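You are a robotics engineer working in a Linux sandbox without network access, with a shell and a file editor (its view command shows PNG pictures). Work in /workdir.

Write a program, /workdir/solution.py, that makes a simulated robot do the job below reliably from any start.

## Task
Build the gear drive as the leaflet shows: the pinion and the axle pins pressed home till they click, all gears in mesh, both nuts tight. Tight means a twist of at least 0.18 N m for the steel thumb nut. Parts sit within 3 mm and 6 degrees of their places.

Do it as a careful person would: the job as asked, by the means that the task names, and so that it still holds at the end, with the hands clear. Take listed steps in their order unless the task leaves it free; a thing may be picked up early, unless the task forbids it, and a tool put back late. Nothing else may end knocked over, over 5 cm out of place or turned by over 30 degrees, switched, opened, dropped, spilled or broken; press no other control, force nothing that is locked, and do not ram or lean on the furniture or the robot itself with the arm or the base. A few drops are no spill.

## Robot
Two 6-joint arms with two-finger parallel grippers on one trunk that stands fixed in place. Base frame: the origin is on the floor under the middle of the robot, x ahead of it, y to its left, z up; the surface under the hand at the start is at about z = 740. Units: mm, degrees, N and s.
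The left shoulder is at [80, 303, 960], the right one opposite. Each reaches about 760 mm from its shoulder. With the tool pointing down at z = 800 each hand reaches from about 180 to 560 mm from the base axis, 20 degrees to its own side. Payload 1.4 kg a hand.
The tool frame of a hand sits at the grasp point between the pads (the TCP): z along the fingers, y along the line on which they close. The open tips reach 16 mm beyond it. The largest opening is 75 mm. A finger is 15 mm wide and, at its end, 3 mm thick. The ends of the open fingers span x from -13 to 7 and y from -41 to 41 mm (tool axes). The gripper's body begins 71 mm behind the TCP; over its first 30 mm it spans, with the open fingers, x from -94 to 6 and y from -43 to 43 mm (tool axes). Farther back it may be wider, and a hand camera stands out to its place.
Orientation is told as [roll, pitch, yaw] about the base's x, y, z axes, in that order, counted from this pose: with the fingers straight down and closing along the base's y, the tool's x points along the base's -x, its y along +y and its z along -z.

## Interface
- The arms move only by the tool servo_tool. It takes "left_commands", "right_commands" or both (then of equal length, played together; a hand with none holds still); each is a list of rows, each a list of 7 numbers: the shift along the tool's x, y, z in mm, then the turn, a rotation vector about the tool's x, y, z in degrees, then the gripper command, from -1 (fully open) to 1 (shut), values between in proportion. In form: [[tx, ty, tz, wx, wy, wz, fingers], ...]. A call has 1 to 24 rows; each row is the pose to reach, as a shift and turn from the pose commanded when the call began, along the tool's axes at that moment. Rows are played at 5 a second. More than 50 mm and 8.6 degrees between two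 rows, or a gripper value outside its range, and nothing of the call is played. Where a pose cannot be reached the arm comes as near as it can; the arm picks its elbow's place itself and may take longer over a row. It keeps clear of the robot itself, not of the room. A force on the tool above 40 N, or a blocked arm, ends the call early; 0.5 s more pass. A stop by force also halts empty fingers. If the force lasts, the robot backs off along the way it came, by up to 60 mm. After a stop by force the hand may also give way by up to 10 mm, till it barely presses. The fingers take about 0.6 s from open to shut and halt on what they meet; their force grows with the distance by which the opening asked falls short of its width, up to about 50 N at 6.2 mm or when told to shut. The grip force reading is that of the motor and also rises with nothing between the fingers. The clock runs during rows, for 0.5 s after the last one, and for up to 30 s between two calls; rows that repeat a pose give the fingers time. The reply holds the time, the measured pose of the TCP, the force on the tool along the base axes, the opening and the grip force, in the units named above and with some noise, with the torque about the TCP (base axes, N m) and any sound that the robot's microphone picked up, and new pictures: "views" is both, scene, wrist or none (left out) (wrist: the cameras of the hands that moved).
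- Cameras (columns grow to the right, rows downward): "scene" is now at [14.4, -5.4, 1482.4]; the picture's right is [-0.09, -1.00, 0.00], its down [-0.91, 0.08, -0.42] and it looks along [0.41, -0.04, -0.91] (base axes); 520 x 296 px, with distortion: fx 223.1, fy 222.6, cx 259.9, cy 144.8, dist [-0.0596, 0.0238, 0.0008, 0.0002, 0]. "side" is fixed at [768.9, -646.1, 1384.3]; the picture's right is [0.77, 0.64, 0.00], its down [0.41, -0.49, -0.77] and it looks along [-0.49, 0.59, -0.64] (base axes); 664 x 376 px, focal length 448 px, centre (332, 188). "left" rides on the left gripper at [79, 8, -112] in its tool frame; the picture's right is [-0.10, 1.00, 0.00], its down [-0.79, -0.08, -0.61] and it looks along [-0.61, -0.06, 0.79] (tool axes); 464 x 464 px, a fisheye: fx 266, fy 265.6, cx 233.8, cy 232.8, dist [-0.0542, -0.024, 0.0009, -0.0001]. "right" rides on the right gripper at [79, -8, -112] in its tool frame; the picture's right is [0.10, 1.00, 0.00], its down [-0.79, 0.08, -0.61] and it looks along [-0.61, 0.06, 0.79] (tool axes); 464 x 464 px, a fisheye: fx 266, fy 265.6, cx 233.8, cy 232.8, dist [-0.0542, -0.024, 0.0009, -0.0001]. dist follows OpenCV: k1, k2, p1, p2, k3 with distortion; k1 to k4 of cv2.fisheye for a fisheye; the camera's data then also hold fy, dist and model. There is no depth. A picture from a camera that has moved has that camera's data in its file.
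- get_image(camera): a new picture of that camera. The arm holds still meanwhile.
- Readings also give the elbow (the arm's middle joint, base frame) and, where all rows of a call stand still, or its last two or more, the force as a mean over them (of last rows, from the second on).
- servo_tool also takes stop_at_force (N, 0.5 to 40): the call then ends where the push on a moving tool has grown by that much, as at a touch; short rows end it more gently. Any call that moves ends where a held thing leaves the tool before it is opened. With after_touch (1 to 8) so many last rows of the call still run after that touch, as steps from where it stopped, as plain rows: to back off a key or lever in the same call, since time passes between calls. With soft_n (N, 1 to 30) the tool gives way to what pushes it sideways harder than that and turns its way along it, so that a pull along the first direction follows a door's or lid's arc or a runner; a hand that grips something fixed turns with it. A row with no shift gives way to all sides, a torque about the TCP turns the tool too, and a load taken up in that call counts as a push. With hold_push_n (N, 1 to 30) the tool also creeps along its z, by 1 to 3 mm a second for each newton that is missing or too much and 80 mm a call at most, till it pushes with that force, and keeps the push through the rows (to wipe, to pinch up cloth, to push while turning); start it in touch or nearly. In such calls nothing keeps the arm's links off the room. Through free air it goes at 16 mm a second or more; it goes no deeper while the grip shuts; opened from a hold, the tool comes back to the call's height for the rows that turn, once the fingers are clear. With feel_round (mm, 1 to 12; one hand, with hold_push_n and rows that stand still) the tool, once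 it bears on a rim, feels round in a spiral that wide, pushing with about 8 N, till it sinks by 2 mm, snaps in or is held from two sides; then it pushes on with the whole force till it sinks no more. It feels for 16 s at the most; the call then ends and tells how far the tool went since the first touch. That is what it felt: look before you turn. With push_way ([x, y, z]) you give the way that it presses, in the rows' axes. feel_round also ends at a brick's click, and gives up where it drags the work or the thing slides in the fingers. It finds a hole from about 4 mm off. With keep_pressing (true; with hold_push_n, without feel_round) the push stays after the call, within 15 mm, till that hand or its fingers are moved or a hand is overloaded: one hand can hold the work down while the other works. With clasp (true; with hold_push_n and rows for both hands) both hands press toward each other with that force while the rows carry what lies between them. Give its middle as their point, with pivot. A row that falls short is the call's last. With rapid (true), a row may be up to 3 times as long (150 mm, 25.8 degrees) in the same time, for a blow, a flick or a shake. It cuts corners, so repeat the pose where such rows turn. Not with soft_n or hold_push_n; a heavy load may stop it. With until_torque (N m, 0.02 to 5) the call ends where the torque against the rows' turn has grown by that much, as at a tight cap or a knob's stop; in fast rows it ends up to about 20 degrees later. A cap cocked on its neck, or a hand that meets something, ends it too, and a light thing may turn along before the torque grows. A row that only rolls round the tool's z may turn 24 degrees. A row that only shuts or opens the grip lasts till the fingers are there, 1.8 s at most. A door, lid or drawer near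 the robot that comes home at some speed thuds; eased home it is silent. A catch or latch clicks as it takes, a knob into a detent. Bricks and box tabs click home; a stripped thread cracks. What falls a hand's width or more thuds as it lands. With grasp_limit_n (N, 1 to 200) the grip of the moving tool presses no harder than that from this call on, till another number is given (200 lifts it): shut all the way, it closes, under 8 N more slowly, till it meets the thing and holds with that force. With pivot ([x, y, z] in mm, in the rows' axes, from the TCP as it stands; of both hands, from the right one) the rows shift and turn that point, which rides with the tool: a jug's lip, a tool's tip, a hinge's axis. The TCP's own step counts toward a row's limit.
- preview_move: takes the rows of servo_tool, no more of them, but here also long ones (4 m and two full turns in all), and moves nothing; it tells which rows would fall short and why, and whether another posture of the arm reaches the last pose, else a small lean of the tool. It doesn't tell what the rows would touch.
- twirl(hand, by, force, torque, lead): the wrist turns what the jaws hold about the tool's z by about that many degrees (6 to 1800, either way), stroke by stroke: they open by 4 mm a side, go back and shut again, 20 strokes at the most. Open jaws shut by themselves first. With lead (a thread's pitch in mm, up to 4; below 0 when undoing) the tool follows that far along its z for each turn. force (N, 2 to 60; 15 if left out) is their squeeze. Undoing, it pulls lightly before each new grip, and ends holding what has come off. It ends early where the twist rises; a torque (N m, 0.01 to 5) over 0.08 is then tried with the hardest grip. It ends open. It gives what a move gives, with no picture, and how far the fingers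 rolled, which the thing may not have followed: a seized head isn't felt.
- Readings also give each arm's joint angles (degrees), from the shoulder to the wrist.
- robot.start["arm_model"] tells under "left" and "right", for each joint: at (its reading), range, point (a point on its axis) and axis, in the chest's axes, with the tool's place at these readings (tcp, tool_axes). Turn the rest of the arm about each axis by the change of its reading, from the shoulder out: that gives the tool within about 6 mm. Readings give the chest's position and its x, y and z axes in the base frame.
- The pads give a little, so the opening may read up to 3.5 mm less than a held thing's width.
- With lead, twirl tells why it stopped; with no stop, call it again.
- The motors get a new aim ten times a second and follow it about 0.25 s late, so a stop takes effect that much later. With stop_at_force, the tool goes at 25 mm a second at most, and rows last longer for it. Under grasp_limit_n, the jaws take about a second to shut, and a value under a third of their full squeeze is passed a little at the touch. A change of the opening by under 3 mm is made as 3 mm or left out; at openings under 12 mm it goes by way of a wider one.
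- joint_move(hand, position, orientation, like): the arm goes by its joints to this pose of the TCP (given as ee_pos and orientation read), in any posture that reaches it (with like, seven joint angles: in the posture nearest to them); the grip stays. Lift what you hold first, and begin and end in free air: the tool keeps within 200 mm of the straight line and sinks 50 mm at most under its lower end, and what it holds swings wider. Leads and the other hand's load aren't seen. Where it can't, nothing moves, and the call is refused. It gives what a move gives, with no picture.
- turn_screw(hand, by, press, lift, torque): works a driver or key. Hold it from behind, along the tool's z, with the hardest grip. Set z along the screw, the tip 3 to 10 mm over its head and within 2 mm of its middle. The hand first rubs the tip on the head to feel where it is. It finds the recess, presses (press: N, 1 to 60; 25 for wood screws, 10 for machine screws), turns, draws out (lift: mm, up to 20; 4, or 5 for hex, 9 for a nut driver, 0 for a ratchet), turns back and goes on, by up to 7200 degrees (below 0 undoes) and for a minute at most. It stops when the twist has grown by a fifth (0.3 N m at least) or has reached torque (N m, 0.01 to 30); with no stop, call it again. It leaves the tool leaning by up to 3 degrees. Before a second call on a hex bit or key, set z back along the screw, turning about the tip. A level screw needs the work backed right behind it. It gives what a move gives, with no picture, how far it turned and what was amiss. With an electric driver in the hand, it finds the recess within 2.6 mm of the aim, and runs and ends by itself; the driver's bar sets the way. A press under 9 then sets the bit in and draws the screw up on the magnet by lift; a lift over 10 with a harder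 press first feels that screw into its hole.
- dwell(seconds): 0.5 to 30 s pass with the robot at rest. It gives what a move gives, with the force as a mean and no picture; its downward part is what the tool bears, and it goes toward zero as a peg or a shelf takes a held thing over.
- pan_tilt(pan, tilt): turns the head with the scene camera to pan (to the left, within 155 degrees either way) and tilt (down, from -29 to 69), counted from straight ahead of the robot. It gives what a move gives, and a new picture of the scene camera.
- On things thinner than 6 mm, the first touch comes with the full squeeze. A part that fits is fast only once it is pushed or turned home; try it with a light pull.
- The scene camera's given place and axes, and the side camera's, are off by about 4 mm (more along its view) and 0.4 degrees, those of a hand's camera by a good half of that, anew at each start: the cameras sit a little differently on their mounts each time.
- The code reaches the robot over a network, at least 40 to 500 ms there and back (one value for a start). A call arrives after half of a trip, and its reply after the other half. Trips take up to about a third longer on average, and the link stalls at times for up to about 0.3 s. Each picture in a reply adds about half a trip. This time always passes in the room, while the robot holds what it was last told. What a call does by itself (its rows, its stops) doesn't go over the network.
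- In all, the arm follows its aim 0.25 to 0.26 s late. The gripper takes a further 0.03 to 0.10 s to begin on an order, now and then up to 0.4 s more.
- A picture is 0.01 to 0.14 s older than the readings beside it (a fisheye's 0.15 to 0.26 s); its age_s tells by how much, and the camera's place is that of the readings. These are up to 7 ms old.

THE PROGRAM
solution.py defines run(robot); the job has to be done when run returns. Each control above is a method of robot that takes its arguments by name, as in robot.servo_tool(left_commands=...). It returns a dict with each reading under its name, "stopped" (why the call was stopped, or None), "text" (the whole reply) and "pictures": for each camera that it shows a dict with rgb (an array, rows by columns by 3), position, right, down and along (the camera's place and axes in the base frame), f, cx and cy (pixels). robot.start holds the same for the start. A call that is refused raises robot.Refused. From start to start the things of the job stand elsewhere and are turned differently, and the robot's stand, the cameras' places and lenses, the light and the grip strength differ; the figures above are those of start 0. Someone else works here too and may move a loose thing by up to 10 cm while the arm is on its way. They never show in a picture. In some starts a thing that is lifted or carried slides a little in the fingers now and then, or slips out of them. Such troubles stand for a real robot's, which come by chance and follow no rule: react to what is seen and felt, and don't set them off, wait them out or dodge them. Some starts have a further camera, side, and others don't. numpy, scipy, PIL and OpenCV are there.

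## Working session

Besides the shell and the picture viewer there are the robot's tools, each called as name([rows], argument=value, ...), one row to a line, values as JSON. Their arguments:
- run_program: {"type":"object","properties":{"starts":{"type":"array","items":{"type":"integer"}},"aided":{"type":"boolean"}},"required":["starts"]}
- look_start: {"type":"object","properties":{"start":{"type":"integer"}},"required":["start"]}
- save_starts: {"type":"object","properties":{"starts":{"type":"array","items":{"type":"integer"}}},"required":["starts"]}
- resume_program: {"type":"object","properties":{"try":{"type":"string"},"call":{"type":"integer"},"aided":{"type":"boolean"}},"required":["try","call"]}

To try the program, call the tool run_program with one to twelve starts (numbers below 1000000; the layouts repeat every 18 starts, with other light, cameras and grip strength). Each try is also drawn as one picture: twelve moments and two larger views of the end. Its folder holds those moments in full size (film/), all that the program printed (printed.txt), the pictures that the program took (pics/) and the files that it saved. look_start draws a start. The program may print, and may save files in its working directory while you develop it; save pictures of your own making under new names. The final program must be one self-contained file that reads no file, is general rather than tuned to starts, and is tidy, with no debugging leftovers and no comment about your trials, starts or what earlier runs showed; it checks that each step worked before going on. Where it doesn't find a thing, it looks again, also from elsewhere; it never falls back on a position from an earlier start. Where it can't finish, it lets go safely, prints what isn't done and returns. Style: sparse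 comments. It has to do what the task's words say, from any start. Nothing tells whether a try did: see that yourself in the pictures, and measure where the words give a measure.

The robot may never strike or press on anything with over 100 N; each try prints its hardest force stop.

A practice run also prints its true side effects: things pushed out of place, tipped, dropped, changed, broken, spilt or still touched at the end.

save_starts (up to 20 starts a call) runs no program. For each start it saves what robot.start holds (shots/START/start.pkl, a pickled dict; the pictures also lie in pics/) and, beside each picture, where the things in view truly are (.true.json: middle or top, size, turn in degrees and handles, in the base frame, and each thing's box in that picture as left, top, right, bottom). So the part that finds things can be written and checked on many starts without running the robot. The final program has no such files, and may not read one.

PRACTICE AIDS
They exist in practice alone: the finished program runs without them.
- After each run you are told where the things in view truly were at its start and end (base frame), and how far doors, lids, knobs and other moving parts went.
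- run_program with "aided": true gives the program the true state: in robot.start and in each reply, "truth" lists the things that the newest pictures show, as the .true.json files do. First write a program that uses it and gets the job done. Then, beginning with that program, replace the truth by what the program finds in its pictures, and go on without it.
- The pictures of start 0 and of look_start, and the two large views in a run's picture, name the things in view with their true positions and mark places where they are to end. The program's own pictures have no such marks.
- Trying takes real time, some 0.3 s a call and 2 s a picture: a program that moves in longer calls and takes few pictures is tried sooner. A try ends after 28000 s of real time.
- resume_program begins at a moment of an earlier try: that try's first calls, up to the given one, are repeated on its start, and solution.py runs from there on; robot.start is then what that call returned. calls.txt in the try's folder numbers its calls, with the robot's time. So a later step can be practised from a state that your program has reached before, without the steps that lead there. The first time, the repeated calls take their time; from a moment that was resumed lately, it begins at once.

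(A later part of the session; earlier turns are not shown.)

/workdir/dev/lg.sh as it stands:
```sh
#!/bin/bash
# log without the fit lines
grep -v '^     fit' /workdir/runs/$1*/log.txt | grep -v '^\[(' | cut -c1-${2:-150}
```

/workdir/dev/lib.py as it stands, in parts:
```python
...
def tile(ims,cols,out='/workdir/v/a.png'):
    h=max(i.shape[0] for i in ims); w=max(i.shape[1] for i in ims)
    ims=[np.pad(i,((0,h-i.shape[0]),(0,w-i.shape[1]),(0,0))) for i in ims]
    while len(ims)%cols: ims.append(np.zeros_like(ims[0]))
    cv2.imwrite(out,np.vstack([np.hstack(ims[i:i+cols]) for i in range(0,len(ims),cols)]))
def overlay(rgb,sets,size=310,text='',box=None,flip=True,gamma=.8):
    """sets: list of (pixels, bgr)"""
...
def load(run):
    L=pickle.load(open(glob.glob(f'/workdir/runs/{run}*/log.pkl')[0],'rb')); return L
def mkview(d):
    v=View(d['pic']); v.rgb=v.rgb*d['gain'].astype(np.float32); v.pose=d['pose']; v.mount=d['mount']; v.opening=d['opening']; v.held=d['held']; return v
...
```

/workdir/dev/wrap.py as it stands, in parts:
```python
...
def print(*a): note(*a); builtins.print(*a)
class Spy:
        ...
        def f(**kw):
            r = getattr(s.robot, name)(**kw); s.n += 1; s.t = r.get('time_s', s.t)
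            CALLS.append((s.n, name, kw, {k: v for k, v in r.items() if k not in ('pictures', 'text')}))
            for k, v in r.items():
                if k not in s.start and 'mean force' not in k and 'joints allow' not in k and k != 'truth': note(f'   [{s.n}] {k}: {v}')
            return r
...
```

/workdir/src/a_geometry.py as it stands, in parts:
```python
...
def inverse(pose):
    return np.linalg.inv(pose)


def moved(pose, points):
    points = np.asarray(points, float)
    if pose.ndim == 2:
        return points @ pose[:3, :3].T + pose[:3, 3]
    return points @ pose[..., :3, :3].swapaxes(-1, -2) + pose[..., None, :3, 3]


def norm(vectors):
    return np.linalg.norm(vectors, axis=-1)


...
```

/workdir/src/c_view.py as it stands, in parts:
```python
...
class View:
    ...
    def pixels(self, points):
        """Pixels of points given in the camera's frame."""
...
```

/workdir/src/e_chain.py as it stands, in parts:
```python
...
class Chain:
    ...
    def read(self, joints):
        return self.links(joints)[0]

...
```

View /workdir/runs/026_start9/film.png

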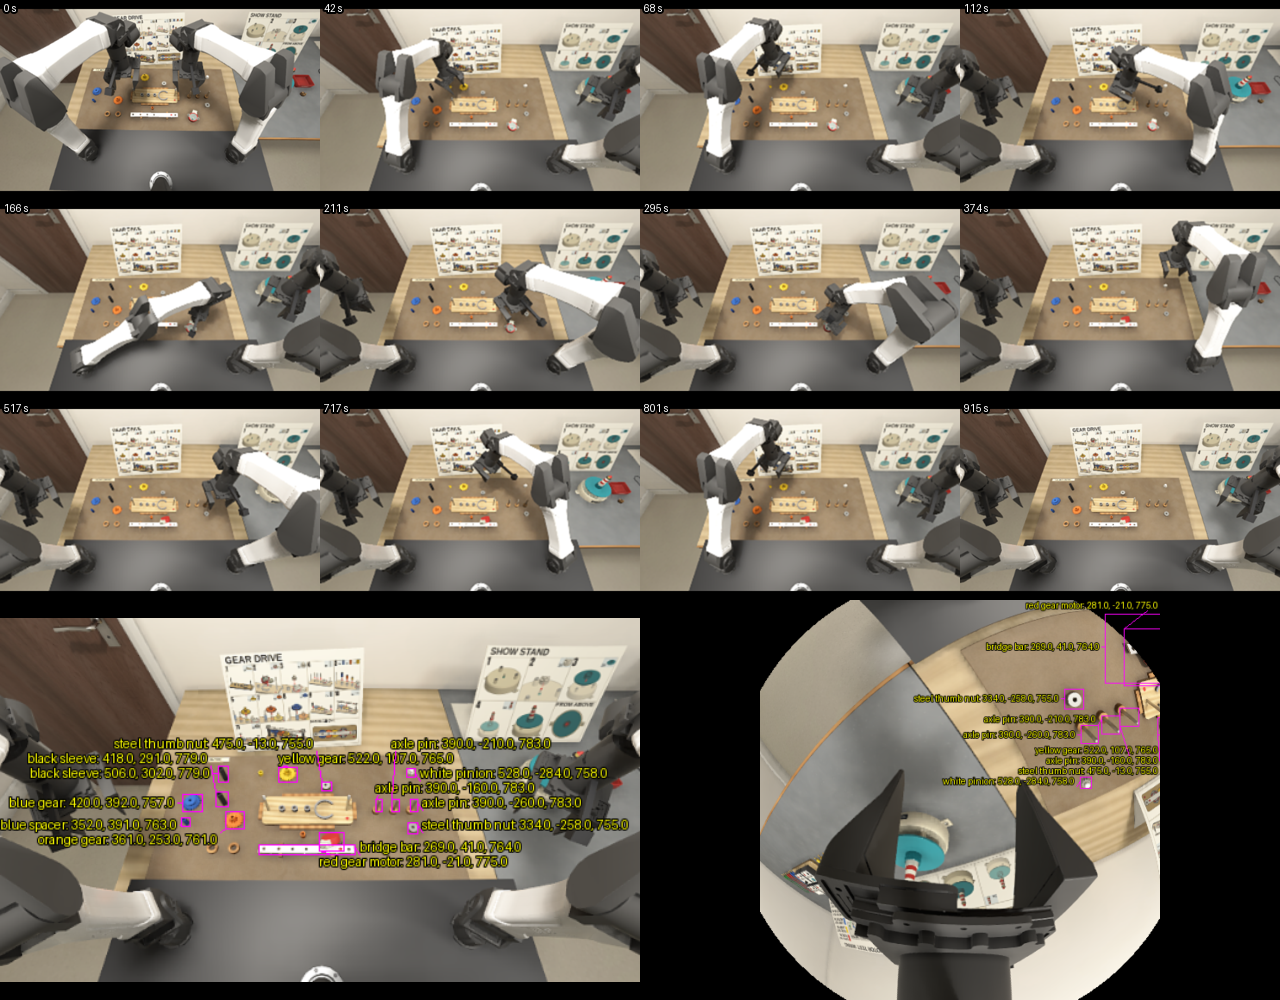

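```bash
cd /workdir; cat > dev/vw.py <<'E'
exec(open('/workdir/dev/lib.py').read())
# vw.py run call0 call1 [zoom]: the views between two calls, with the last refine fit
L=load(sys.argv[1]); a,b=map(int,sys.argv[2:4]); z=float(sys.argv[4]) if len(sys.argv)>4 else 150; ims=[]
for n,d in enumerate(L['views']):
    if a<=d['call']<=b:
        F=[f for f in L['fits'] if f['n']==n and f['who']=='refine' and len(f['px'])] if len(sys.argv)>5 else []
        sets=[s for f in F[-1:] for s in ((f['px'][f['hits']],(0,255,0)),(f['px'][~f['hits']],(0,0,255)))]
        ims.append(overlay(d['pic']['rgb']*d['gain'],sets,box=(232,232 if z>200 else 225,z),text=f"v{n} c{d['call']} {d['side'][0]} {d['opening']:.1f}",flip=False))
tile(ims[:12],4)
E
python3 dev/vw.py 026_start9 42 102 170; cat > dev/cl.py <<'E'
exec(open('/workdir/dev/lib.py').read())
L=load(sys.argv[1]); a,b=map(int,sys.argv[2:4])
for n,name,kw,r in L['calls'][a-1:b]:
    side='left' if 'left_commands' in kw or kw.get('hand')=='left' else 'right'; rows=kw.get(side+'_commands',[[0]*7])
    print(n,name[:5],side[0],len(rows),f"t{r['time_s']:.1f}",np.array(r[side+'_ee_pos']),np.array(r[side+'_orientation']),'op',r[side+'_opening'],r[side+'_grasp_force'],np.array(r.get(side+'_mean force',r[side+'_ft_force'])),r[side+'_torque'][2],kw.get('grasp_limit_n',''),(r['stopped'] or '')[:30])
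E
python3 dev/cl.py 026_start9 43 48;  python3 dev/cl.py 026_start9 98 103
```

```text
43 servo l 14 t157.4 [ 252.4 -175.4  784. ] [ -3.1  -7.5 -20.9] op 75.0 0.0 [0.06 0.08 0.68] 0.0  
44 servo l 4 t158.9 [ 252.3 -175.5  782.8] [ -3.   -7.5 -21.2] op 75.0 0.0 [-0.22  0.63  1.03] -0.01  
45 servo l 4 t160.4 [ 252.4 -175.4  782.8] [ -3.   -7.5 -21.2] op 65.3 51.8 [-1.11  2.64  0.92] 0.02  
46 servo l 10 t163.3 [ 250.6 -169.1  796.8] [ -1.8  -6.4 -21.3] op 65.3 52.0 [ 0.28  0.14 -1.71] 0.03  
47 servo l 19 t165.6 [ 252.5 -161.3  865.8] [ -1.1  -6.1 -21.1] op 0.0 38.1 [ 0.2  0.7 -0.1] 0.02  stopped in row 5 (left hand): 
48 joint l 1 t166.5 [ 251.7 -160.9  864.2] [ -0.9  -6.  -21.1] op 0.0 38.5 [-0.4  0.3 -0.2] 0.0  
98 servo r 4 t304.7 [ 255.7 -137.4  780. ] [ -5.6 -26.2 137.9] op 75.0 0.0 [-1.24 -0.17  0.92] 0.03  
99 servo r 4 t306.2 [ 255.4 -137.4  779.9] [ -5.5 -26.3 137.8] op 75.0 0.0 [-0.86 -0.09  0.44] -0.03  
100 servo r 4 t307.7 [ 255.5 -137.6  780.2] [ -5.5 -26.3 137.8] op 65.0 52.0 [-0.54 -0.24 -0.15] 0.02  
101 servo r 10 t310.6 [ 252.2 -140.   802.1] [ -4.8 -26.4 137.5] op 65.0 52.2 [-0.13 -0.2  -2.  ] -0.02  
102 servo r 15 t314.2 [375.3 -19.7 910.8] [ -4.6 -26.6  98.8] op 0.0 40.3 [-0.6 -0.4 -0.6] 0.03  stopped in row 13 (right hand)
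103 joint r 1 t315.1 [375.4 -20.2 911.2] [ -4.5 -26.6  98.5] op 0.0 40.4 [ 0.5  0.2 -0.7] 0.0  
```

View /workdir/v/a.png

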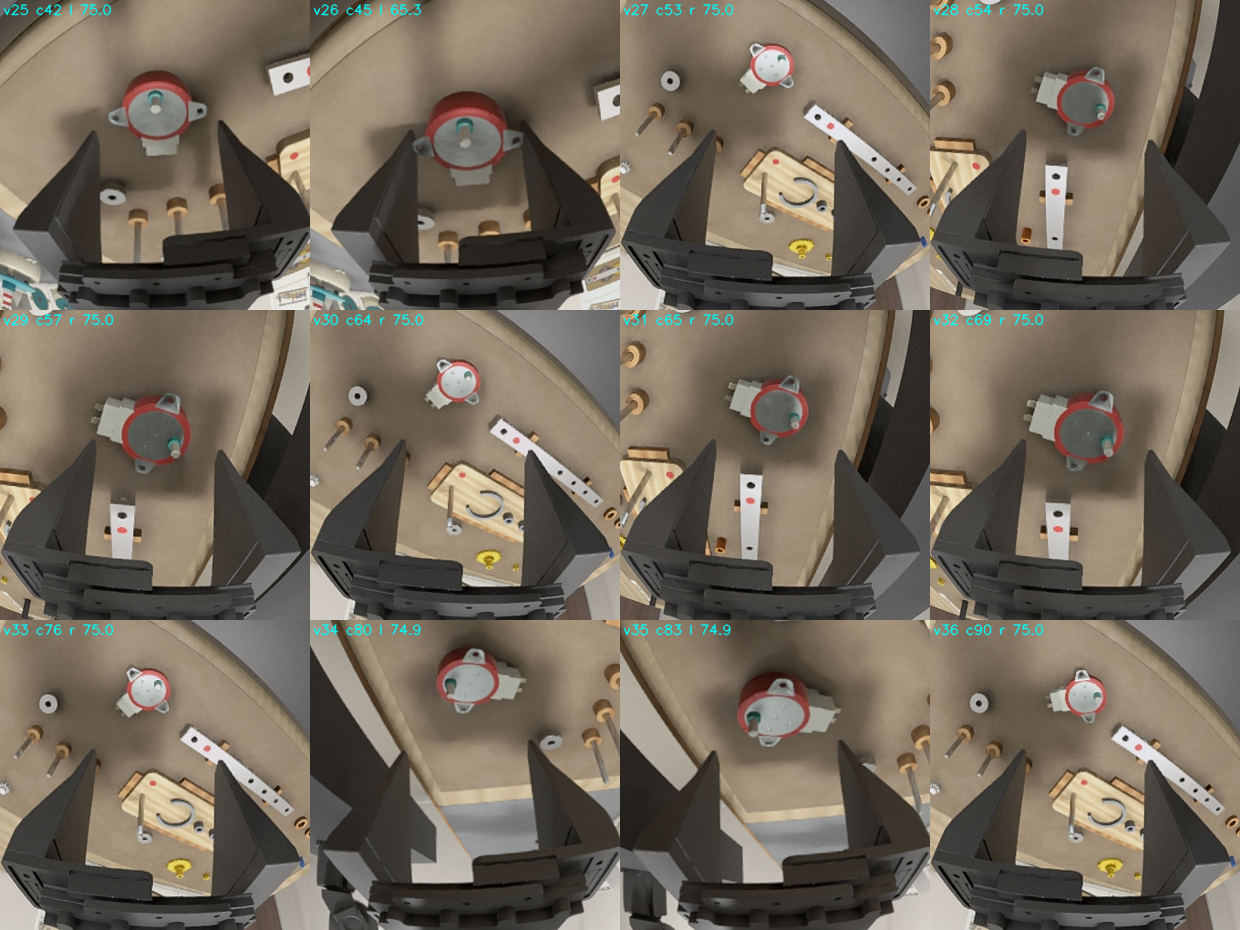

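```bash
cd /workdir; python3 dev/vw.py 026_start9 91 112 150 f; grep -n "fit v2[789] \|fit v3[6789] " runs/026_start9/log.txt | grep -v "sight_plate" | cut -c1-110 | awk 'NR<=4 || NR>30' | head -30; grep -l "left the tool" runs/*/log.txt
```

```text
90:     fit v27 refine  338/338 [-0.08 -0.09  0.17  0.    0.04 -0.15] sd [0.45 0.19 0.55 0.2  0.15 0.08]
91:     fit v27 refine  103/103 [-1.01 -1.16 -0.06 -0.    0.   -0.  ] sd [0.26 0.41 0.69 0.2  0.2  3.  ]
92:     fit v27 refine  94/110 [-0.32 -1.12 -0.11  0.02 -0.01  0.  ] sd [0.26 0.61 0.67 0.19 0.19 3.  ]
93:     fit v27 refine  101/120 [-0.74 -1.14 -0.17  0.04 -0.01 -0.  ] sd [0.3  0.61 0.67 0.19 0.19 3.  ]
189:     fit v36 refine  42/295 [-1.81 -1.71 -0.01  0.   -0.    0.15] sd [0.45 0.37 0.69 0.2  0.2  1.6 ]
190:     fit v36 refine  34/295 [ 0.25 -0.5  -0.01 -0.    0.    0.02] sd [0.52 0.41 0.69 0.2  0.2  1.31]
191:     fit v36 refine  40/295 [ 1.02 -0.22 -0.03 -0.    0.    0.14] sd [0.48 0.41 0.69 0.2  0.2  1.32]
192:     fit v36 refine  32/295 [ 0.73  1.08 -0.01 -0.    0.   -0.45] sd [0.53 0.55 0.69 0.2  0.2  1.38]
193:     fit v36 refine  40/295 [-1.66 -1.11 -0.   -0.    0.    0.29] sd [0.5  0.42 0.69 0.2  0.2  1.57]
194:     fit v36 refine  41/295 [-1.44 -1.58 -0.01 -0.    0.   -0.21] sd [0.43 0.36 0.69 0.2  0.2  1.76]
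195:     fit v36 refine  274/299 [-0.63  0.37 -0.06 -0.    0.01  1.74] sd [0.17 0.21 0.65 0.2  0.2  0.37]
198:     fit v37 refine  255/275 [ 0.64  0.28 -0.35  0.03  0.01  0.01] sd [0.44 0.12 0.51 0.18 0.18 0.26]
200:     fit v38 refine  224/275 [ 0.23 -0.41 -0.43  0.05  0.02 -0.06] sd [0.53 0.12 0.45 0.17 0.17 0.25]
203:     fit v39 refine  194/260 [-0.28 -0.1  -0.45 -0.06  0.03  0.02] sd [0.51 0.11 0.32 0.24 0.2  0.25]
runs/015_start4/log.txt
runs/021_start9/log.txt
runs/026_start0/log.txt
runs/026_start4/log.txt
runs/026_start9/log.txt
```

View /workdir/v/a.png

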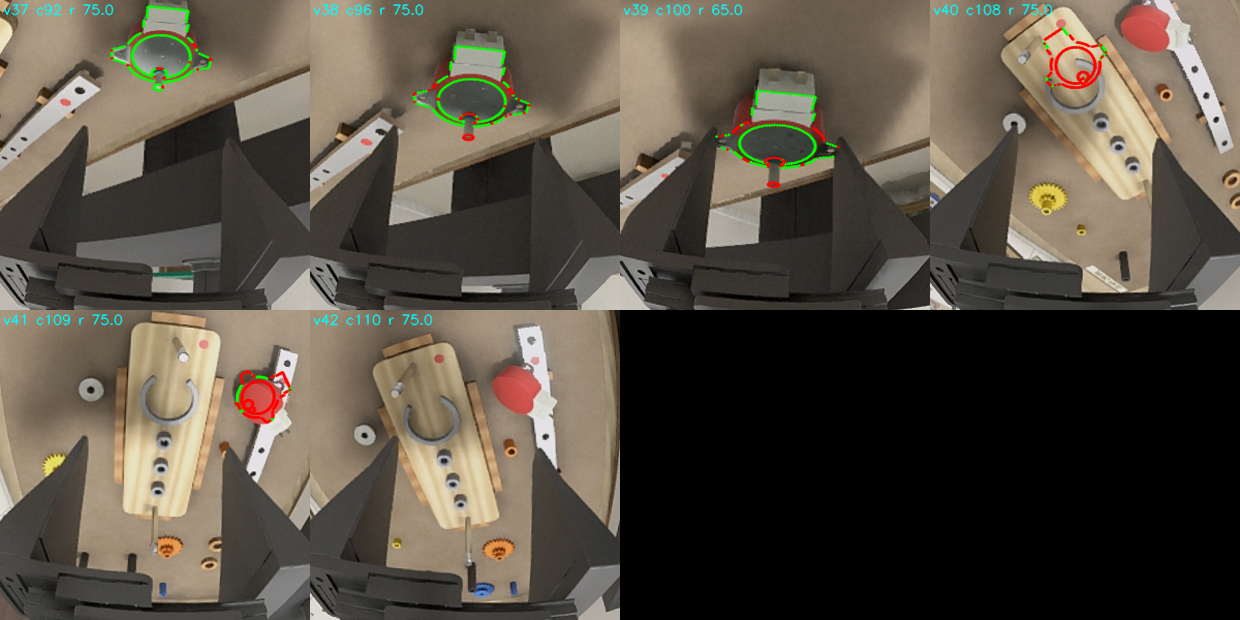

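```bash
cd /workdir; for s in 0 4; do echo == $s; dev/lg.sh 026_start$s 130 | grep -E "TROUBLE|STEP|rss|out of reach|slid|heard: [^s]|hold unseen|insert [1-9]|sweep" | sed 's/; the commanded.*//; s/TROUBLE the .* arm was stopped: stopped in//' | tr '\n' '|' | tr -s ' '; echo; done; dev/lg.sh 026_start0 140 | awk '/STEP thumb nut 1/{f=1} f' | head -64
```

```text
== 0
STEP the motor 122.5 34|STEP the pinion 184.7 56| [62] TROUBLE the pinion is not where it was| [80] slid [ 0.15 0.16 -0.42 0.16 -0.1 -66.55] 25 33 41| [86] insert 1 [-0.05 -1.15] -7.72 0.53 [-0.16 -0.12 2.62]|STEP axle pin 1 276.4 91|STEP axle pin 2 326.0 110|STEP axle pin 3 374.7 129|STEP the yellow spacer 427.5 149| [150] TROUBLE the yellow spacer is not where it was| [160] TROUBLE the yellow spacer is not where it was| [170] TROUBLE the yellow spacer is not where it was|STEP the orange spacer 579.6 199|STEP the blue spacer 637.0 221|STEP the yellow gear 684.0 239|STEP the orange gear 745.7 262|STEP the blue gear 809.7 286| [313] insert 1 [-0.23 -0.4 ] -10.38 0.26 [0.13 0.06 0.56]|STEP sleeve 1 894.0 318|STEP sleeve 2 941.8 335| [355] insert 1 [ 1.76 -0.55] -1.39 0.6 [2.55 1.42 1.03]| [359] insert 2 [ 0.47 -0.1 ] -7.83 0.12 [3.15 1.97 0.36]|STEP the bridge bar 1018.5 363| [377] row 6 (right hand): the held thing left the tool|STEP thumb nut 1 1128.8 405| [428] insert 1 [ 0.73 -1.47] -0.68 0.25 [-0.41 0.78 8.29]| [434] insert 2 [0.04 1.57] -9.24 0.42 [-0.52 -0.06 3.68]| [438] sweep left 0 114 -36| [580] row 12 (left hand): the held thing left the tool| [584] sweep right 0 210 60| [602] row 14 (right hand): the held thing left the tool| [605] sweep left 0 132 -18|STEP thumb nut 2 1646.4 614| [636] sweep right 0 174 24|rss 310|
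== 4
STEP the motor 127.0 34|STEP the pinion 176.3 51|STEP axle pin 1 227.8 72| [86] slid [-0.69 -1.18 -0.85 -1.28 0.49 -0.04] 16 26 38|STEP axle pin 2 276.9 91|STEP axle pin 3 333.0 113|STEP the yellow spacer 382.9 132| [143] heard: thud| [144] row 15 (left hand): the held thing left the tool| [159] slid [-0.65 -0.36 -0.96 -0. 0.03 0. ] 24 35 61|STEP the orange spacer 475.8 167|STEP the blue spacer 535.1 189|STEP the yellow gear 588.9 209|STEP the orange gear 645.0 230|STEP the blue gear 683.9 246|STEP sleeve 1 740.2 266|STEP sleeve 2 790.8 284|STEP the bridge bar 844.0 301|STEP thumb nut 1 901.2 324| [329] TROUBLE the thumb nut is not where it was| [352] sweep left 0 102 -48|STEP thumb nut 2 1300.4 487| [508] sweep right 0 204 54|rss 310|
STEP thumb nut 1 1128.8 405
   [405] plan True 7.68 right 105 0
   [413] grip [ 0.68  0.25 -0.49] [-0.17 -0.01  0.88]
   [424] insert 0 [-0.53 -1.06] -0.56 0.02 [-0.7   1.18  8.52]
   [428] insert 1 [ 0.73 -1.47] -0.68 0.25 [-0.41  0.78  8.29]
   [434] insert 2 [0.04 1.57] -9.24 0.42 [-0.52 -0.06  3.68]
   [435] home [ 1.13  1.58 -0.97] 0.26 [-0.89  0.56  1.14] 
   [438] inspect [-0.44 -0.12  0.48] -0.0 0.89
   [438] sweep left 0 114 -36
   [445] stroke 0 85.0 85.75 0.8 [-1.11 -0.74  1.31]
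   [447] wind 1 0.03 0.05 -1.17 [-0.85 -2.03  0.46] 25.5
   [455] stroke 1 84.69 85.5 0.71 [ 1.41 -0.94  0.59]
   [457] wind 1 0.06 0.04 -1.45 [ 0.62 -1.83  0.13] 25.6
   [464] stroke 2 84.27 84.93 0.77 [0.9  0.43 2.26]
   [466] wind 1 0.05 0.05 -1.54 [ 0.67 -1.57  0.21] 25.8
   [472] stroke 3 83.88 84.57 0.76 [-0.74  0.07 -2.37]
   [474] wind 1 0.03 0.05 -1.06 [ 1.04 -1.19 -0.06] 26.0
   [480] stroke 4 83.24 83.56 0.83 [-1.3  -1.   -0.95]
   [482] wind 1 0.08 0.05 -1.31 [ 0.55 -1.79 -0.5 ] 26.2
   [488] stroke 5 82.93 83.75 0.8 [ 0.05  0.18 -2.39]
   [490] wind 1 0.03 0.05 -1.25 [ 0.62 -1.41  0.21] 26.0
   [496] stroke 6 82.48 83.09 0.8 [-0.99 -0.58 -1.96]
   [498] wind 1 0.05 0.05 -1.42 [ 0.85 -1.66  0.34] 25.6
   [504] stroke 7 81.91 82.34 0.75 [-0.84 -0.76 -1.55]
   [506] wind 1 -0.01 0.05 -1.32 [ 1.2  -1.66  0.23] 25.3
   [513] stroke 8 81.49 82.14 0.86 [ 1.02 -0.1   1.61]
   [515] wind 1 0.05 0.05 -0.72 [ 0.33 -1.68  0.13] 25.5
   [522] stroke 9 81.0 81.54 0.75 [-0.68 -0.5  -1.87]
   [524] wind 1 0.05 0.05 -1.03 [-0.   -1.92  0.09] 25.8
   [530] stroke 10 80.74 81.64 0.85 [-0.17 -0.25 -2.01]
   [532] wind 1 0.07 0.05 -1.53 [ 0.98 -1.48 -0.23] 26.0
   [539] stroke 11 80.38 81.11 0.8 [-0.6   1.12  0.67]
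   [541] wind 1 0.06 0.05 -1.25 [ 0.71 -1.78 -0.2 ] 26.2
   [548] stroke 12 79.84 80.32 0.77 [-0.69 -0.44  0.57]
   [550] wind 1 0.08 0.05 -1.1 [ 1.32 -1.69  0.29] 26.0
   [556] stroke 13 79.39 79.98 0.8 [ 0.8  -1.14 -1.48]
   [558] wind 1 0.07 0.05 -1.1 [-0.03 -2.52  0.01] 25.8
   [564] stroke 14 78.83 79.29 0.89 [ 0.18  0.22 -2.16]
   [566] wind 1 0.07 0.05 -1.45 [ 1.64 -1.77  0.17] 25.3
   [572] stroke 15 78.43 79.09 0.69 [ 0.34 -0.65 -1.77]
   [574] wind 1 0.36 0.05 -2.97 [-0.55 -2.42  0.26] 26.2
   [575] wind 2 0.35 0.05 -2.89 [-0.65 -1.78  0.06] 26.0
   [576] wind 3 0.27 0.05 -2.46 [-0.94 -1.53 -0.04] 26.0
   [577] wind 4 0.22 0.05 -1.84 [-0.5  -1.63  0.02] 25.6
   [578] wind 5 0.14 0.05 -1.43 [-0.22 -1.15  0.05] 25.3
   [579] stopped in row 12 (left hand): the held thing left the tool; the commanded pose is now the measured one
   [580] TROUBLE the left arm was stopped: stopped in row 12 (left hand): the held thing left the tool; the commanded pose is now the measur
   [584] sweep right 0 210 60
   [587] stroke 0 78.01 77.89 0.63 [-1.04 -0.99 -0.89]
   [589] wind 1 0.06 0.05 1.56 [ 1.34 -0.07 -0.43] 25.5
   [598] stroke 1 77.64 78.37 0.65 [-0.8   0.25 -0.75]
   [600] wind 1 0.15 0.05 1.39 [ 1.74 -0.45  0.61] 25.5
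   [601] stopped in row 14 (right hand): the held thing left the tool; the commanded pose is now the measured one
   [602] TROUBLE the right arm was stopped: stopped in row 14 (right hand): the held thing left the tool; the commanded pose is now the meas
   [605] sweep left 0 132 -18
   [608] stroke 0 77.98 78.99 0.83 [0.61 0.02 0.99]
   [610] wind 1 0.32 0.05 -2.61 [-0.98 -2.1   0.19] 25.3
   [611] wind 2 0.47 0.05 -3.29 [-0.65 -2.28  0.21] 25.3
STEP thumb nut 2 1646.4 614
   [614] plan True 7.66 right 120 0
   [625] grip [-1.03  0.5  -0.05] [-0.3  -0.44  0.5 ]
   [632] insert 0 [0.24 0.54] -8.4 0.1 [-0.22  0.44  5.48]
   [633] home [0.36 0.55 0.14] 0.16 [ 0.25 -1.    2.46] 
   [636] inspect [0.09 0.16 0.21] -0.0 0.81
```

```bash
cd /workdir; for s in 0 4 5; do ls -l --time-style=+%H:%M:%S runs/026_start$s/state*.pkl runs/026_start$s/log.pkl | awk '{print $6}' | sort | tr '\n' ' '; echo; done; python3 dev/cl.py 026_start0 562 580; python3 dev/cl.py 026_start0 596 602;  python3 dev/cl.py 026_start0 608 613; python3 dev/cl.py 026_start0 372 379; python3 dev/cl.py 026_start4 139 144; dev/lg.sh 026_start0 140 | awk '/STEP thumb nut 2/{f=1} f' | grep wind | tail -4;  dev/lg.sh 026_start4 140 | grep -B3 -E "STEP thumb nut 2|rss"
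```

```text
21:50:04 21:50:56 21:52:17 21:53:06 21:53:54 21:54:49 21:56:41 21:57:59 21:59:03 22:00:19 22:01:48 22:03:46 22:04:47 22:06:26 22:07:58 22:29:46 22:47:33 
21:50:03 21:50:43 21:51:33 21:52:25 21:53:28 21:54:23 21:55:38 21:56:32 21:57:36 21:58:50 21:59:57 22:01:30 22:02:37 22:03:34 22:05:00 22:21:26 22:39:10 
21:50:23 21:51:05 21:52:21 21:53:08 21:54:11 21:55:20 21:56:10 21:57:06 21:58:30 21:59:50 22:01:06 22:02:31 22:03:47 22:04:24 
562 servo l 4 t1519.6 [335.6   0.7 850.7] [   1.7   -0.7 -121.7] op 39.0 0.1 [ 0.67 -0.75 -0.24] 0.02  
563 servo l 14 t1523.1 [336.    3.6 848.6] [  0.   -0.7 -45.3] op 39.0 0.1 [-2.2  1.8 -0.2] -0.04  
564 servo l 14 t1526.5 [340.9  -0.8 850.5] [-1.5 -0.6 27.9] op 39.0 0.0 [ 1.38 -1.57  0.03] -0.01  
565 servo l 4 t1528.2 [340.8  -0.8 850.4] [-1.6 -0.6 28. ] op 25.3 50.1 [ 1.34 -1.91 -0.05] -0.01 200 
566 servo l 4 t1529.6 [339.8   0.2 849.4] [-1.4 -0.4 25.4] op 25.3 50.0 [-1.77 -1.64  0.17] 0.07  
567 servo l 14 t1533.1 [335.6  -0.7 850.6] [ -0.1  -1.9 -54.2] op 25.6 21.2 [ 0.9  0.3 -2.3] 0.2 20 
568 servo l 13 t1536.4 [336.8   2.  851.3] [   1.9   -0.9 -121.3] op 26.4 19.5 [ 1.75 -1.58  0.26] 0.15 20 
569 servo l 2 t1537.4 [337.    2.4 851.1] [   1.9   -0.9 -121.3] op 26.4 20.3 [ 1.8 -1.4 -0.6] 0.02  
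570 servo l 4 t1538.9 [337.    2.4 851.2] [   1.9   -0.9 -121.3] op 39.3 0.1 [ 0.54 -1.24  0.02] 0.0  
571 servo l 14 t1542.4 [336.6   3.3 849.1] [ -0.3  -1.  -39.2] op 39.3 0.1 [ 1.7 -0.9 -0.3] -0.01  
572 servo l 13 t1545.6 [341.7  -0.6 849.7] [-1.6 -0.5 27.9] op 39.3 0.0 [ 1.53 -1.07 -0.77] -0.03  
573 servo l 4 t1547.3 [341.6  -0.3 849.5] [-1.5 -0.5 28. ] op 26.2 50.4 [ 1.45 -2.62 -0.11] -0.02 200 
574 servo l 4 t1548.7 [340.7   0.4 848.5] [-1.1 -0.1 27. ] op 26.2 49.5 [-2.42  0.55  0.26] 0.36  
575 servo l 4 t1550.2 [339.6  -1.3 848.9] [-0.7  0.1 23.2] op 26.0 49.3 [-1.78  0.65  0.06] 0.35  
576 servo l 4 t1551.6 [340.4  -1.7 849. ] [-1.3 -0.6 19.2] op 26.0 50.3 [-1.53  0.94 -0.04] 0.27  
577 servo l 4 t1553.1 [340.2  -1.  848.7] [-1.3 -0.5 15.2] op 25.6 49.8 [-1.63  0.5   0.02] 0.22  
578 servo l 4 t1554.6 [340.2  -1.2 848.7] [-1.4 -0.6 11.3] op 25.3 49.8 [-1.15  0.22  0.05] 0.14  
579 servo l 13 t1558.6 [344.2 -18.6 850.1] [ -1.   -6.2 -53.6] op 0.0 39.3 [-0.4 -0.5  0. ] 0.02 20 stopped in row 12 (left hand):
580 joint l 1 t1559.5 [344.4 -18.7 850. ] [ -1.1  -6.2 -53.6] op 0.0 38.7 [-0.2  0.6 -0.1] 0.01  
596 servo r 10 t1603.3 [347.6 -10.5 847.2] [  3.7   1.2 119.2] op 38.6 0.0 [-0.1 -0.3  1.2] -0.03  
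597 servo r 10 t1606.0 [345.8 -10.3 844.6] [  3.9   1.4 119.6] op 38.6 0.1 [ 0.  -0.2  0.5] -0.02  
598 servo r 10 t1608.7 [346.   -8.8 846.5] [  3.7   1.2 119.5] op 38.6 0.0 [0.7 0.2 0.4] 0.0  
599 servo r 4 t1610.1 [346.3  -8.8 846.5] [  3.6   1.2 119.5] op 25.8 49.8 [-0.49 -0.48  1.71] -0.04 200 
600 servo r 4 t1611.6 [345.8  -9.8 846.8] [  3.8   1.9 116.7] op 25.5 50.1 [-0.45 -1.74  0.61] 0.15  
601 servo r 14 t1616.6 [327.9 -19.9 856. ] [-0.3  8.4 35.2] op 0.0 0.1 [-0.6  1.  -1.1] 0.03 20 stopped in row 14 (right hand)
602 joint r 1 t1617.5 [327.3 -20.3 856.2] [-0.4  8.6 35.2] op 0.0 0.0 [0.1 0.3 1.3] 0.02  
608 servo l 12 t1636.8 [340.7   0.2 845.1] [-1.   0.2 45.7] op 39.0 0.1 [-0.76  0.24  0.74] 0.03  
609 servo l 4 t1638.3 [341.2  -0.4 845.2] [-1.2  0.3 45.7] op 25.3 49.7 [-1.39  0.74  0.85] -0.06 200 
610 servo l 4 t1639.7 [341.1   0.1 845.1] [-0.8  0.6 44.2] op 25.3 50.3 [-2.1   0.98  0.19] 0.32  
611 servo l 4 t1641.2 [340.3  -1.2 845. ] [-0.8  0.5 41.2] op 25.3 50.1 [-2.28  0.65  0.21] 0.47  
612 servo l 2 t1642.3 [341.1  -0.8 845.4] [-0.7  0.6 41.5] op 25.3 50.1 [-0.3  1.   0.4] 0.08  
613 servo l 4 t1643.7 [341.2  -0.7 845.4] [-0.7  0.6 41.5] op 39.1 0.1 [-0.7   0.65  0.11] 0.0  
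372 servo r 2 t1042.0 [ 226.1 -123.9  787.9] [ 2.7  3.2 89.2] op 34.8 0.1 [0.5 0.8 0.7] 0.03  
373 servo r 9 t1044.6 [ 226.  -123.8  773. ] [ 2.6  3.2 89.2] op 34.8 0.0 [-0.23  0.22  0.74] 0.04  
374 servo r 4 t1046.1 [ 226.  -123.7  772.9] [ 2.6  3.1 89.2] op 21.7 50.2 [-0.55  0.35  2.88] 0.02  
375 servo r 10 t1048.9 [ 225.2 -125.2  795.6] [ 2.7  3.2 89.2] op 21.7 50.4 [ 0.03  0.35 -1.68] 0.01  
376 servo r 18 t1051.1 [ 285.3 -117.4  867. ] [ 3.8  2.4 89.9] op 0.0 39.2 [-1.2 -1.5 -0.2] -0.05  stopped in row 6 (right hand):
377 joint r 1 t1052.0 [ 285.3 -117.6  867. ] [ 3.7  2.4 90. ] op 0.0 38.4 [-0.2  0.1  0.7] -0.02  
378 servo r 4 t1053.5 [ 285.3 -118.1  866.8] [ 3.9  2.4 89.8] op 10.1 0.0 [-0.46 -0.3   0.03] -0.01  
379 servo r 22 t1058.5 [ 238.6 -429.2 1012.6] [ -0.9  -8.  -35.1] op 10.1 0.1 [ 0.9 -0.8 -0.4] 0.02  
139 servo l 2 t399.0 [239.4 360.4 780.5] [ 1.7  2.7 57.7] op 23.8 0.1 [1.1 0.5 0.2] -0.01  
140 servo l 9 t401.7 [238.6 361.9 767. ] [ 1.6  2.7 58. ] op 23.8 0.0 [ 0.35 -0.72  0.67] 0.03  
141 servo l 4 t403.1 [238.6 361.8 767. ] [ 1.6  2.7 58. ] op 12.9 59.0 [0.38 0.01 2.03] -0.01  
142 servo l 10 t405.9 [236.6 360.9 789. ] [ 1.8  2.9 58. ] op 12.9 59.1 [ 0.07 -0.19 -1.12] -0.01  
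143 servo l 15 t409.9 [359.4 151.8 874.4] [3.  1.9 9.4] op 0.0 45.2 [-1.8  1.4 -0.1] -0.01  stopped in row 15 (left hand):
144 joint l 1 t410.7 [359.2 151.8 874.5] [2.9 1.9 9.4] op 0.0 45.5 [-0.1  0.1  0. ] -0.01  
   [743] wind 1 0.06 0.05 1.36 [ 0.29 -0.62  1.01] 25.8
   [751] wind 1 0.11 0.05 1.13 [ 0.57 -0.82  1.64] 25.3
   [759] wind 1 0.03 0.05 1.17 [ 0.73 -0.42  1.75] 25.5
   [767] wind 1 0.42 0.05 3.08 [ 1.11 -1.66  1.61] 26.2
   [476] wind 1 -0.01 0.03 -0.54 [-1.46 -1.36  0.35] 25.9
   [482] stroke 15 77.87 78.68 0.87 [-1.1  -0.92 -1.49]
   [484] wind 1 0.42 0.03 -2.6 [-0.9  -2.02  0.57] 25.5
STEP thumb nut 2 1300.4 487
--
   [634] stroke 15 77.37 78.53 0.62 [-0.07 -2.05 -1.33]
   [636] wind 1 0.38 0.05 2.3 [ 2.58 -1.07  0.12] 25.5
   [637] wind 2 0.43 0.05 3.03 [ 1.84 -1.39  0.8 ] 25.5
rss 310
```

```bash
cd /workdir; python3 dev/vw.py 026_start4 141 155 200; cp v/a.png v/b.png; python3 dev/vw.py 026_start0 374 392 232; python3 - <<'E'
import cv2,numpy as np
a=cv2.imread('/workdir/v/b.png')[:620];b=cv2.imread('/workdir/v/a.png')[:310]
cv2.imwrite('/workdir/v/a.png',np.vstack([a,b]))
E
python3 dev/cl.py 026_start4 145 158 | cut -c1-100; python3 dev/cl.py 026_start0 380 394 | cut -c1-100; grep -B3 "left the tool" runs/021_start9/log.txt | head -8 | cut -c1-150
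```

```text
145 servo l 4 t412.2 [359.1 151.9 874.5] [2.9 2.  9.4] op 10.1 0.0 [-0.57  0.02  0.13] -0.02  
146 servo l 15 t415.9 [ 242.9  427.5 1012.5] [-0.1 -8.1 35.4] op 10.1 0.1 [1.3 0.4 0.9] 0.05  
147 joint l 1 t416.7 [ 242.4  427.6 1012.4] [-0.1 -8.  35.1] op 10.1 0.1 [ 0.4 -0.1  0.2] 0.03  
148 servo l 18 t421.1 [356.5 148.8 926.7] [  0.3   3.3 -32.4] op 74.9 0.1 [-1.68  0.91 -0.34] 0.03  
149 servo l 14 t426.8 [347.5 166.4 890.2] [ 2.4  2.1 32.4] op 23.8 0.1 [ 1.7 -0.3  0.5] -0.03 200 
150 servo l 14 t430.2 [360.6 193.3 860.2] [ 2.7 -0.2 87.7] op 23.8 0.1 [ 1.51 -0.29 -0.11] 0.01 200 
151 servo l 4 t432.1 [354.7 197.7 778.4] [ 3.8 -1.1 87.8] op 23.8 0.1 [ 0.1 -0.4  0.6] -0.02  
152 servo l 10 t434.8 [359.8 196.  778.7] [ 2.5 -0.9 87.8] op 23.8 0.0 [ 0.5 -0.1  0.2] 0.02  
153 servo l 2 t435.9 [359.8 195.7 778.6] [ 2.5 -0.9 87.8] op 23.8 0.1 [-1.3  0.2  0.9] 0.0  
154 servo l 9 t438.7 [357.8 194.4 765.1] [ 2.7 -0.2 87.9] op 23.8 0.1 [-0.07 -0.04  0.78] 0.01  
155 servo l 4 t440.2 [357.5 194.6 764.9] [ 2.7 -0.2 88. ] op 12.9 58.5 [-0.05 -0.21  1.19] 0.0  
156 servo l 10 t442.9 [354.5 194.9 786.6] [ 3.2 -0.3 87.9] op 12.9 58.7 [-0.03  0.17 -1.08] 0.0  
157 servo l 18 t447.4 [333.2 148.6 891.4] [ 3.6  1.7 31.2] op 12.9 59.6 [-1.6  0.3  0. ] 0.03  
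158 servo l 18 t451.6 [338.7  83.5 895.3] [  0.2   3.7 -64.8] op 12.9 59.0 [-1.6  1.4 -0.3] -0.02  
380 joint r 1 t1059.4 [ 239.4 -428.4 1012.7] [ -0.8  -8.  -35. ] op 10.1 0.0 [-1.2 -0.6  0.1] 0.02  
381 servo r 22 t1064.6 [ 280.  -107.9  927.5] [ 1.4  4.2 49.6] op 74.7 0.0 [-1.35 -0.96 -0.01] 0.0  
382 servo r 20 t1071.0 [ 240.  -430.  1014.2] [ -1.   -8.5 -35.6] op 74.7 0.0 [ 0.4 -0.8  1.4] 0.03 
383 joint r 1 t1071.8 [ 240.7 -429.5 1014.4] [ -0.8  -8.5 -35.4] op 74.7 0.1 [0.  0.2 0.8] -0.02  
384 servo l 15 t1075.6 [382.7 168.3 942.8] [ -1.8 -12.9 -32.5] op 34.4 0.0 [-1.7  0.5 -1.2] 0.0 200 
385 servo l 15 t1079.2 [ 214.  -112.6  855. ] [ -0.8 -17.6 -89.4] op 34.4 0.2 [-0.45  1.93 -0.2 ] 0.
386 servo l 3 t1080.7 [ 211.8 -111.4  795.4] [ -1.  -17.1 -89.2] op 34.4 0.1 [ 0.   0.4 -0.3] -0.02 
387 servo l 11 t1083.5 [ 215.9 -113.2  796. ] [ -0.6 -17.8 -89.6] op 34.4 0.2 [-0.8  1.1  1. ] -0.02
388 servo l 2 t1084.6 [ 215.2 -113.8  796.2] [ -0.6 -17.8 -89.6] op 34.4 0.0 [-0.6  0.2  0.1] 0.04  
389 servo l 10 t1087.4 [ 217.1 -112.1  795.2] [ -0.7 -17.9 -89.2] op 34.4 0.0 [-0.5  0.5  0.2] 0.0  
390 servo l 11 t1090.3 [ 218.8 -113.   796.9] [ -0.8 -18.2 -89. ] op 34.4 0.0 [0.4 0.3 1.4] -0.02  
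391 servo l 10 t1093.0 [ 217.8 -112.6  780.5] [ -0.9 -17.8 -89. ] op 34.4 0.0 [0.03 0.41 0.78] -0.04
392 servo l 4 t1094.4 [ 217.7 -112.7  780.8] [ -0.9 -17.8 -89. ] op 21.7 50.1 [-0.03 -0.33  2.21] 0.
393 servo l 10 t1097.2 [ 216.1 -108.7  802.9] [ -1.2 -16.9 -88.8] op 21.7 50.1 [-0.06 -0.08 -2.09] -
394 servo l 19 t1101.8 [ 335.6 -111.   874.1] [ -1.1 -17.  -86. ] op 21.7 49.6 [-0.04  0.27 -0.16] 0
     fit v23 sight_plate  150/163 [ 0.02  0.02  0.01 -0.01 -0.01  0.  ] sd [0.3  0.34 0.3  0.08 0.07 0.07]
     fit v23 measure  48/71 [ 0.05 -0.02  1.04 -0.02  0.02 -0.  ] sd [0.26 0.17 0.48 0.2  0.2  1.  ]
   [135]    nut 76.67 [114.3   -0.02  77.7 ] 0.68 back -0.03
   [138] stopped in row 7 (right hand): the held thing left the tool; the commanded pose is now the measured one
the right arm was stopped: stopped in row 7 (right hand): the held thing left the tool; the commanded pose is now the measured one
--
    ~~~~~~~~~^^^^^^^^^^^^^^^^^^^^^
  File "solution.py", line 785, in play
```

View /workdir/v/a.png

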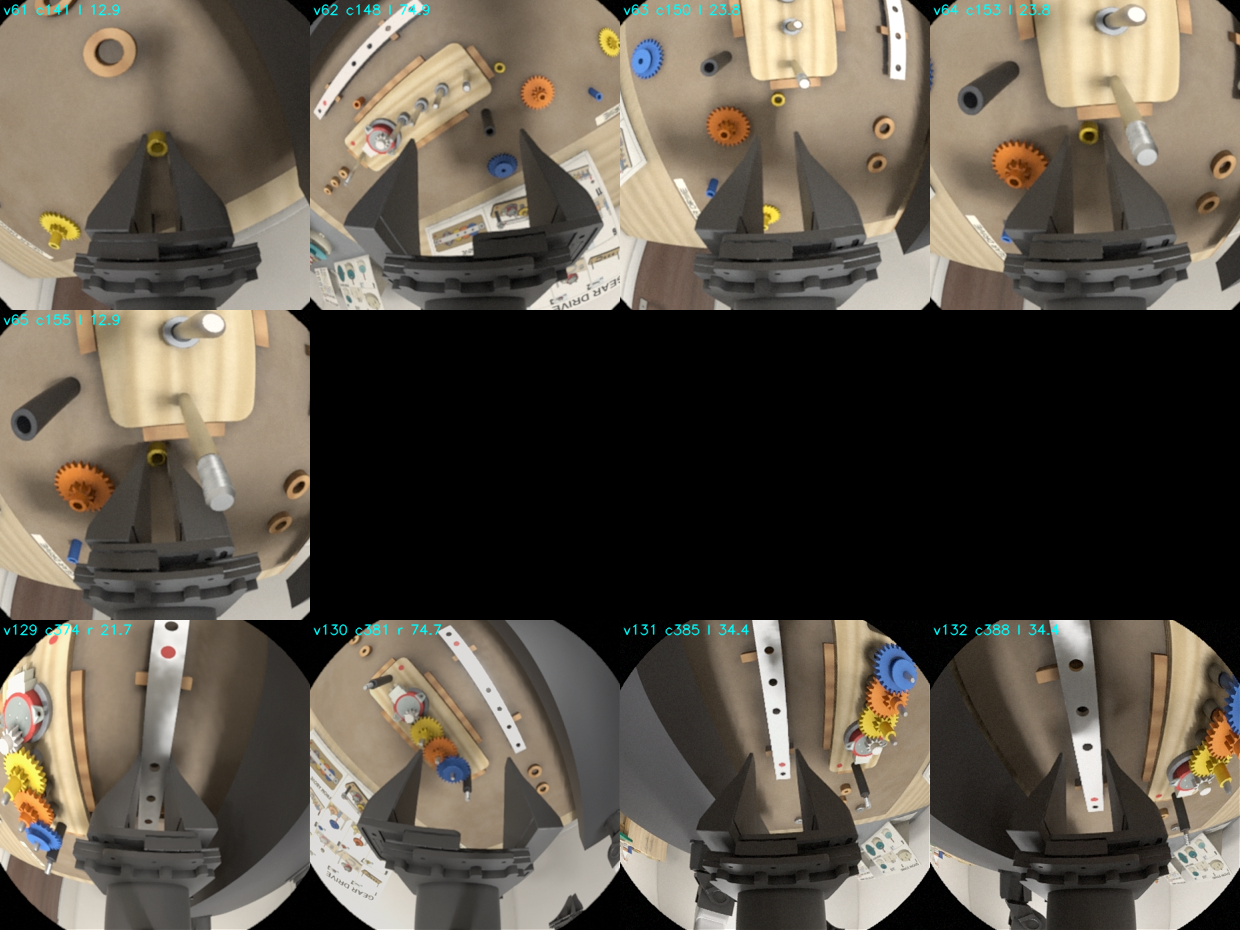

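```bash
cd /workdir; cat > dev/sl.py <<'E'
exec(open('/workdir/dev/lib.py').read())
for run in sys.argv[1:]:
    L=load(run); out=[]; last=-9
    for n,d in enumerate(L['views']):
        F=[f for f in L['fits'] if f['n']==n and f['who'] in('refine','measure') and abs(f['prior'][2,2]-25)<1e-6 and len(f['hits'])]
        if F:
            if n-last>1:
                f=max(F,key=lambda f:f['hits'].sum()); out.append(f"c{d['call']}:{f['values'][2]:.1f}/{f['values'][4]:.0f}({f['hits'].mean():.1f})")
            last=n
    print(run,' '.join(out))
E
python3 dev/sl.py 026_start0 026_start4 026_start5 026_start12 022 020 019 018 017 016 2>&1 | cut -c1-420; ls runs
```

```text
026_start0 c43:-0.6/-0(0.8) c78:-0.6/-0(0.7) c100:-0.2/1(0.7) c119:5.3/1(0.7) c138:0.5/-0(0.6) c188:2.0/-1(0.9) c209:-0.0/-1(0.6) c230:-1.0/-1(0.7) c254:0.3/0(0.7) c274:0.8/0(0.8) c301:0.5/2(0.6) c327:0.0/-0(0.7) c347:0.7/0(0.9) c394:-0.6/-0(0.9) c417:0.2/-1(0.7) c628:0.9/-1(0.8)
026_start4 c44:-0.4/-1(0.8) c62:-0.3/-1(0.8) c83:-0.8/0(0.6) c101:-1.0/1(0.8) c122:0.2/1(0.7) c159:-1.0/-0(0.6) c181:-0.6/-1(1.0) c201:-0.9/-1(0.7) c222:-0.1/0(0.7) c239:-0.1/-0(0.7) c257:0.1/-1(0.7) c276:0.3/-1(0.7) c294:-0.1/-0(0.9) c311:-0.4/0(0.9) c345:-0.2/0(0.7) c499:-0.7/0(0.7)
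026_start5 c45:-1.0/-1(0.8) c66:-0.7/-1(1.0) c92:-0.7/1(0.6) c110:-0.5/1(0.7) c135:0.2/1(0.8) c160:-0.7/-1(1.0) c180:-0.4/-0(0.7) c198:-0.8/-0(0.9) c219:-0.2/0(0.8) c240:-0.1/0(0.9) c257:0.2/-0(0.8) c280:0.1/-0(0.8)
026_start12 c47:-0.3/0(0.6) c63:0.4/0(0.8) c83:0.2/-2(0.8) c105:-1.3/1(0.7) c128:-0.4/0(0.7) c148:0.1/-0(0.7)
022 
020 
019 
018 
017 
Traceback (most recent call last):
  File "/workdir/dev/sl.py", line 3, in <module>
    L=load(run); out=[]; last=-9
  File "<string>", line 28, in load
IndexError: list index out of range
002_start7
003_start0
004_start0
005_start0
006_start0
007_start0
008_start0
009_start1
010_start0
010_start13
010_start16
010_start8
011_start15
012_start0
012_start4
012_start9
013_start2
013_start7
014_start0
014_start5
015_start0
015_start4
015_start5
015_start9
016_start9
017_start9
018_start9
019_start9
020_start9
021_start9
022_start9
024_start0
025_start0
026_start0
026_start12
026_start4
026_start5
026_start9
```

```bash
cd /workdir; cat > dev/vf.py <<'E'
exec(open('/workdir/dev/lib.py').read())
# vf.py run:call:x:y ... : the view of that call around a plate point, with the fits near it
ims=[]; Ls={}
for a in sys.argv[1:]:
    run,c,x,y,*z=a.split(':'); L=Ls.setdefault(run,None) or load(run); Ls[run]=L
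    for n,d in enumerate(L['views']):
        if d['call']==int(c):
            v=mkview(d); p=v.pixels(moved(inverse(v.pose),np.array([float(x),float(y),float(z[0]) if z else 10])))
            F=[f for f in L['fits'] if f['n']==n and f['who']=='refine' and len(f['px']) and norm(f['px'].mean(0)-p)<40]
            f=max(F,key=lambda f:f['hits'].sum()) if F else None
            sets=[(f['px'][f['hits']],(0,255,0)),(f['px'][~f['hits']],(0,0,255))] if f else []
            ims.append(overlay(v.rgb,sets,box=(*p,70),text=f"c{c} v{n} "+(f"{f['hits'].sum()}/{len(f['hits'])}" if f else ''),flip=False))
tile(ims,4)
E
dev/lg.sh 026_start5 140 | awk '/STEP sleeve 2/{f=1} f' | head -6;  dev/lg.sh 026_start0 140 | awk '/STEP the yellow spacer/{f=1} f' | head -11; python3 dev/vf.py 026_start5:292:-97:-168:30 026_start5:291:-97:-168:30 026_start0:150:-211:-169 026_start0:160:-211:-169 026_start0:170:-211:-169 026_start0:180:-211:-169 026_start0:183:-211:-169 026_start0:153:-211:-169
```

```text
STEP sleeve 2 799.7 290
   [290] plan False 99.46 left 90 -25
   [292] TROUBLE the sleeve is not where it was
   [294] plan False inf None 0 0
   [294] TROUBLE there is no way to take the sleeve to its place
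   [294] plan False inf None 0 0
STEP the yellow spacer 427.5 149
   [149] plan True 58.75 right 90 -16
   [150] TROUBLE the yellow spacer is not where it was
   [155] plan True 68.91 right 105 -16
   [160] TROUBLE the yellow spacer is not where it was
   [165] plan True 85.36 right 60 -16
   [170] TROUBLE the yellow spacer is not where it was
   [175] plan True 94.41 right 90 0
   [185] grip [ 0.99 -0.66 -0.04] [-0.06  0.4   0.77]
   [195] insert 0 [ 0.28 -0.86] -10.43 0.17 [0.   0.02 0.85]
   [196] home [ 0.49 -0.25  0.82] 0.09 [0.08 0.12 3.32] 
```

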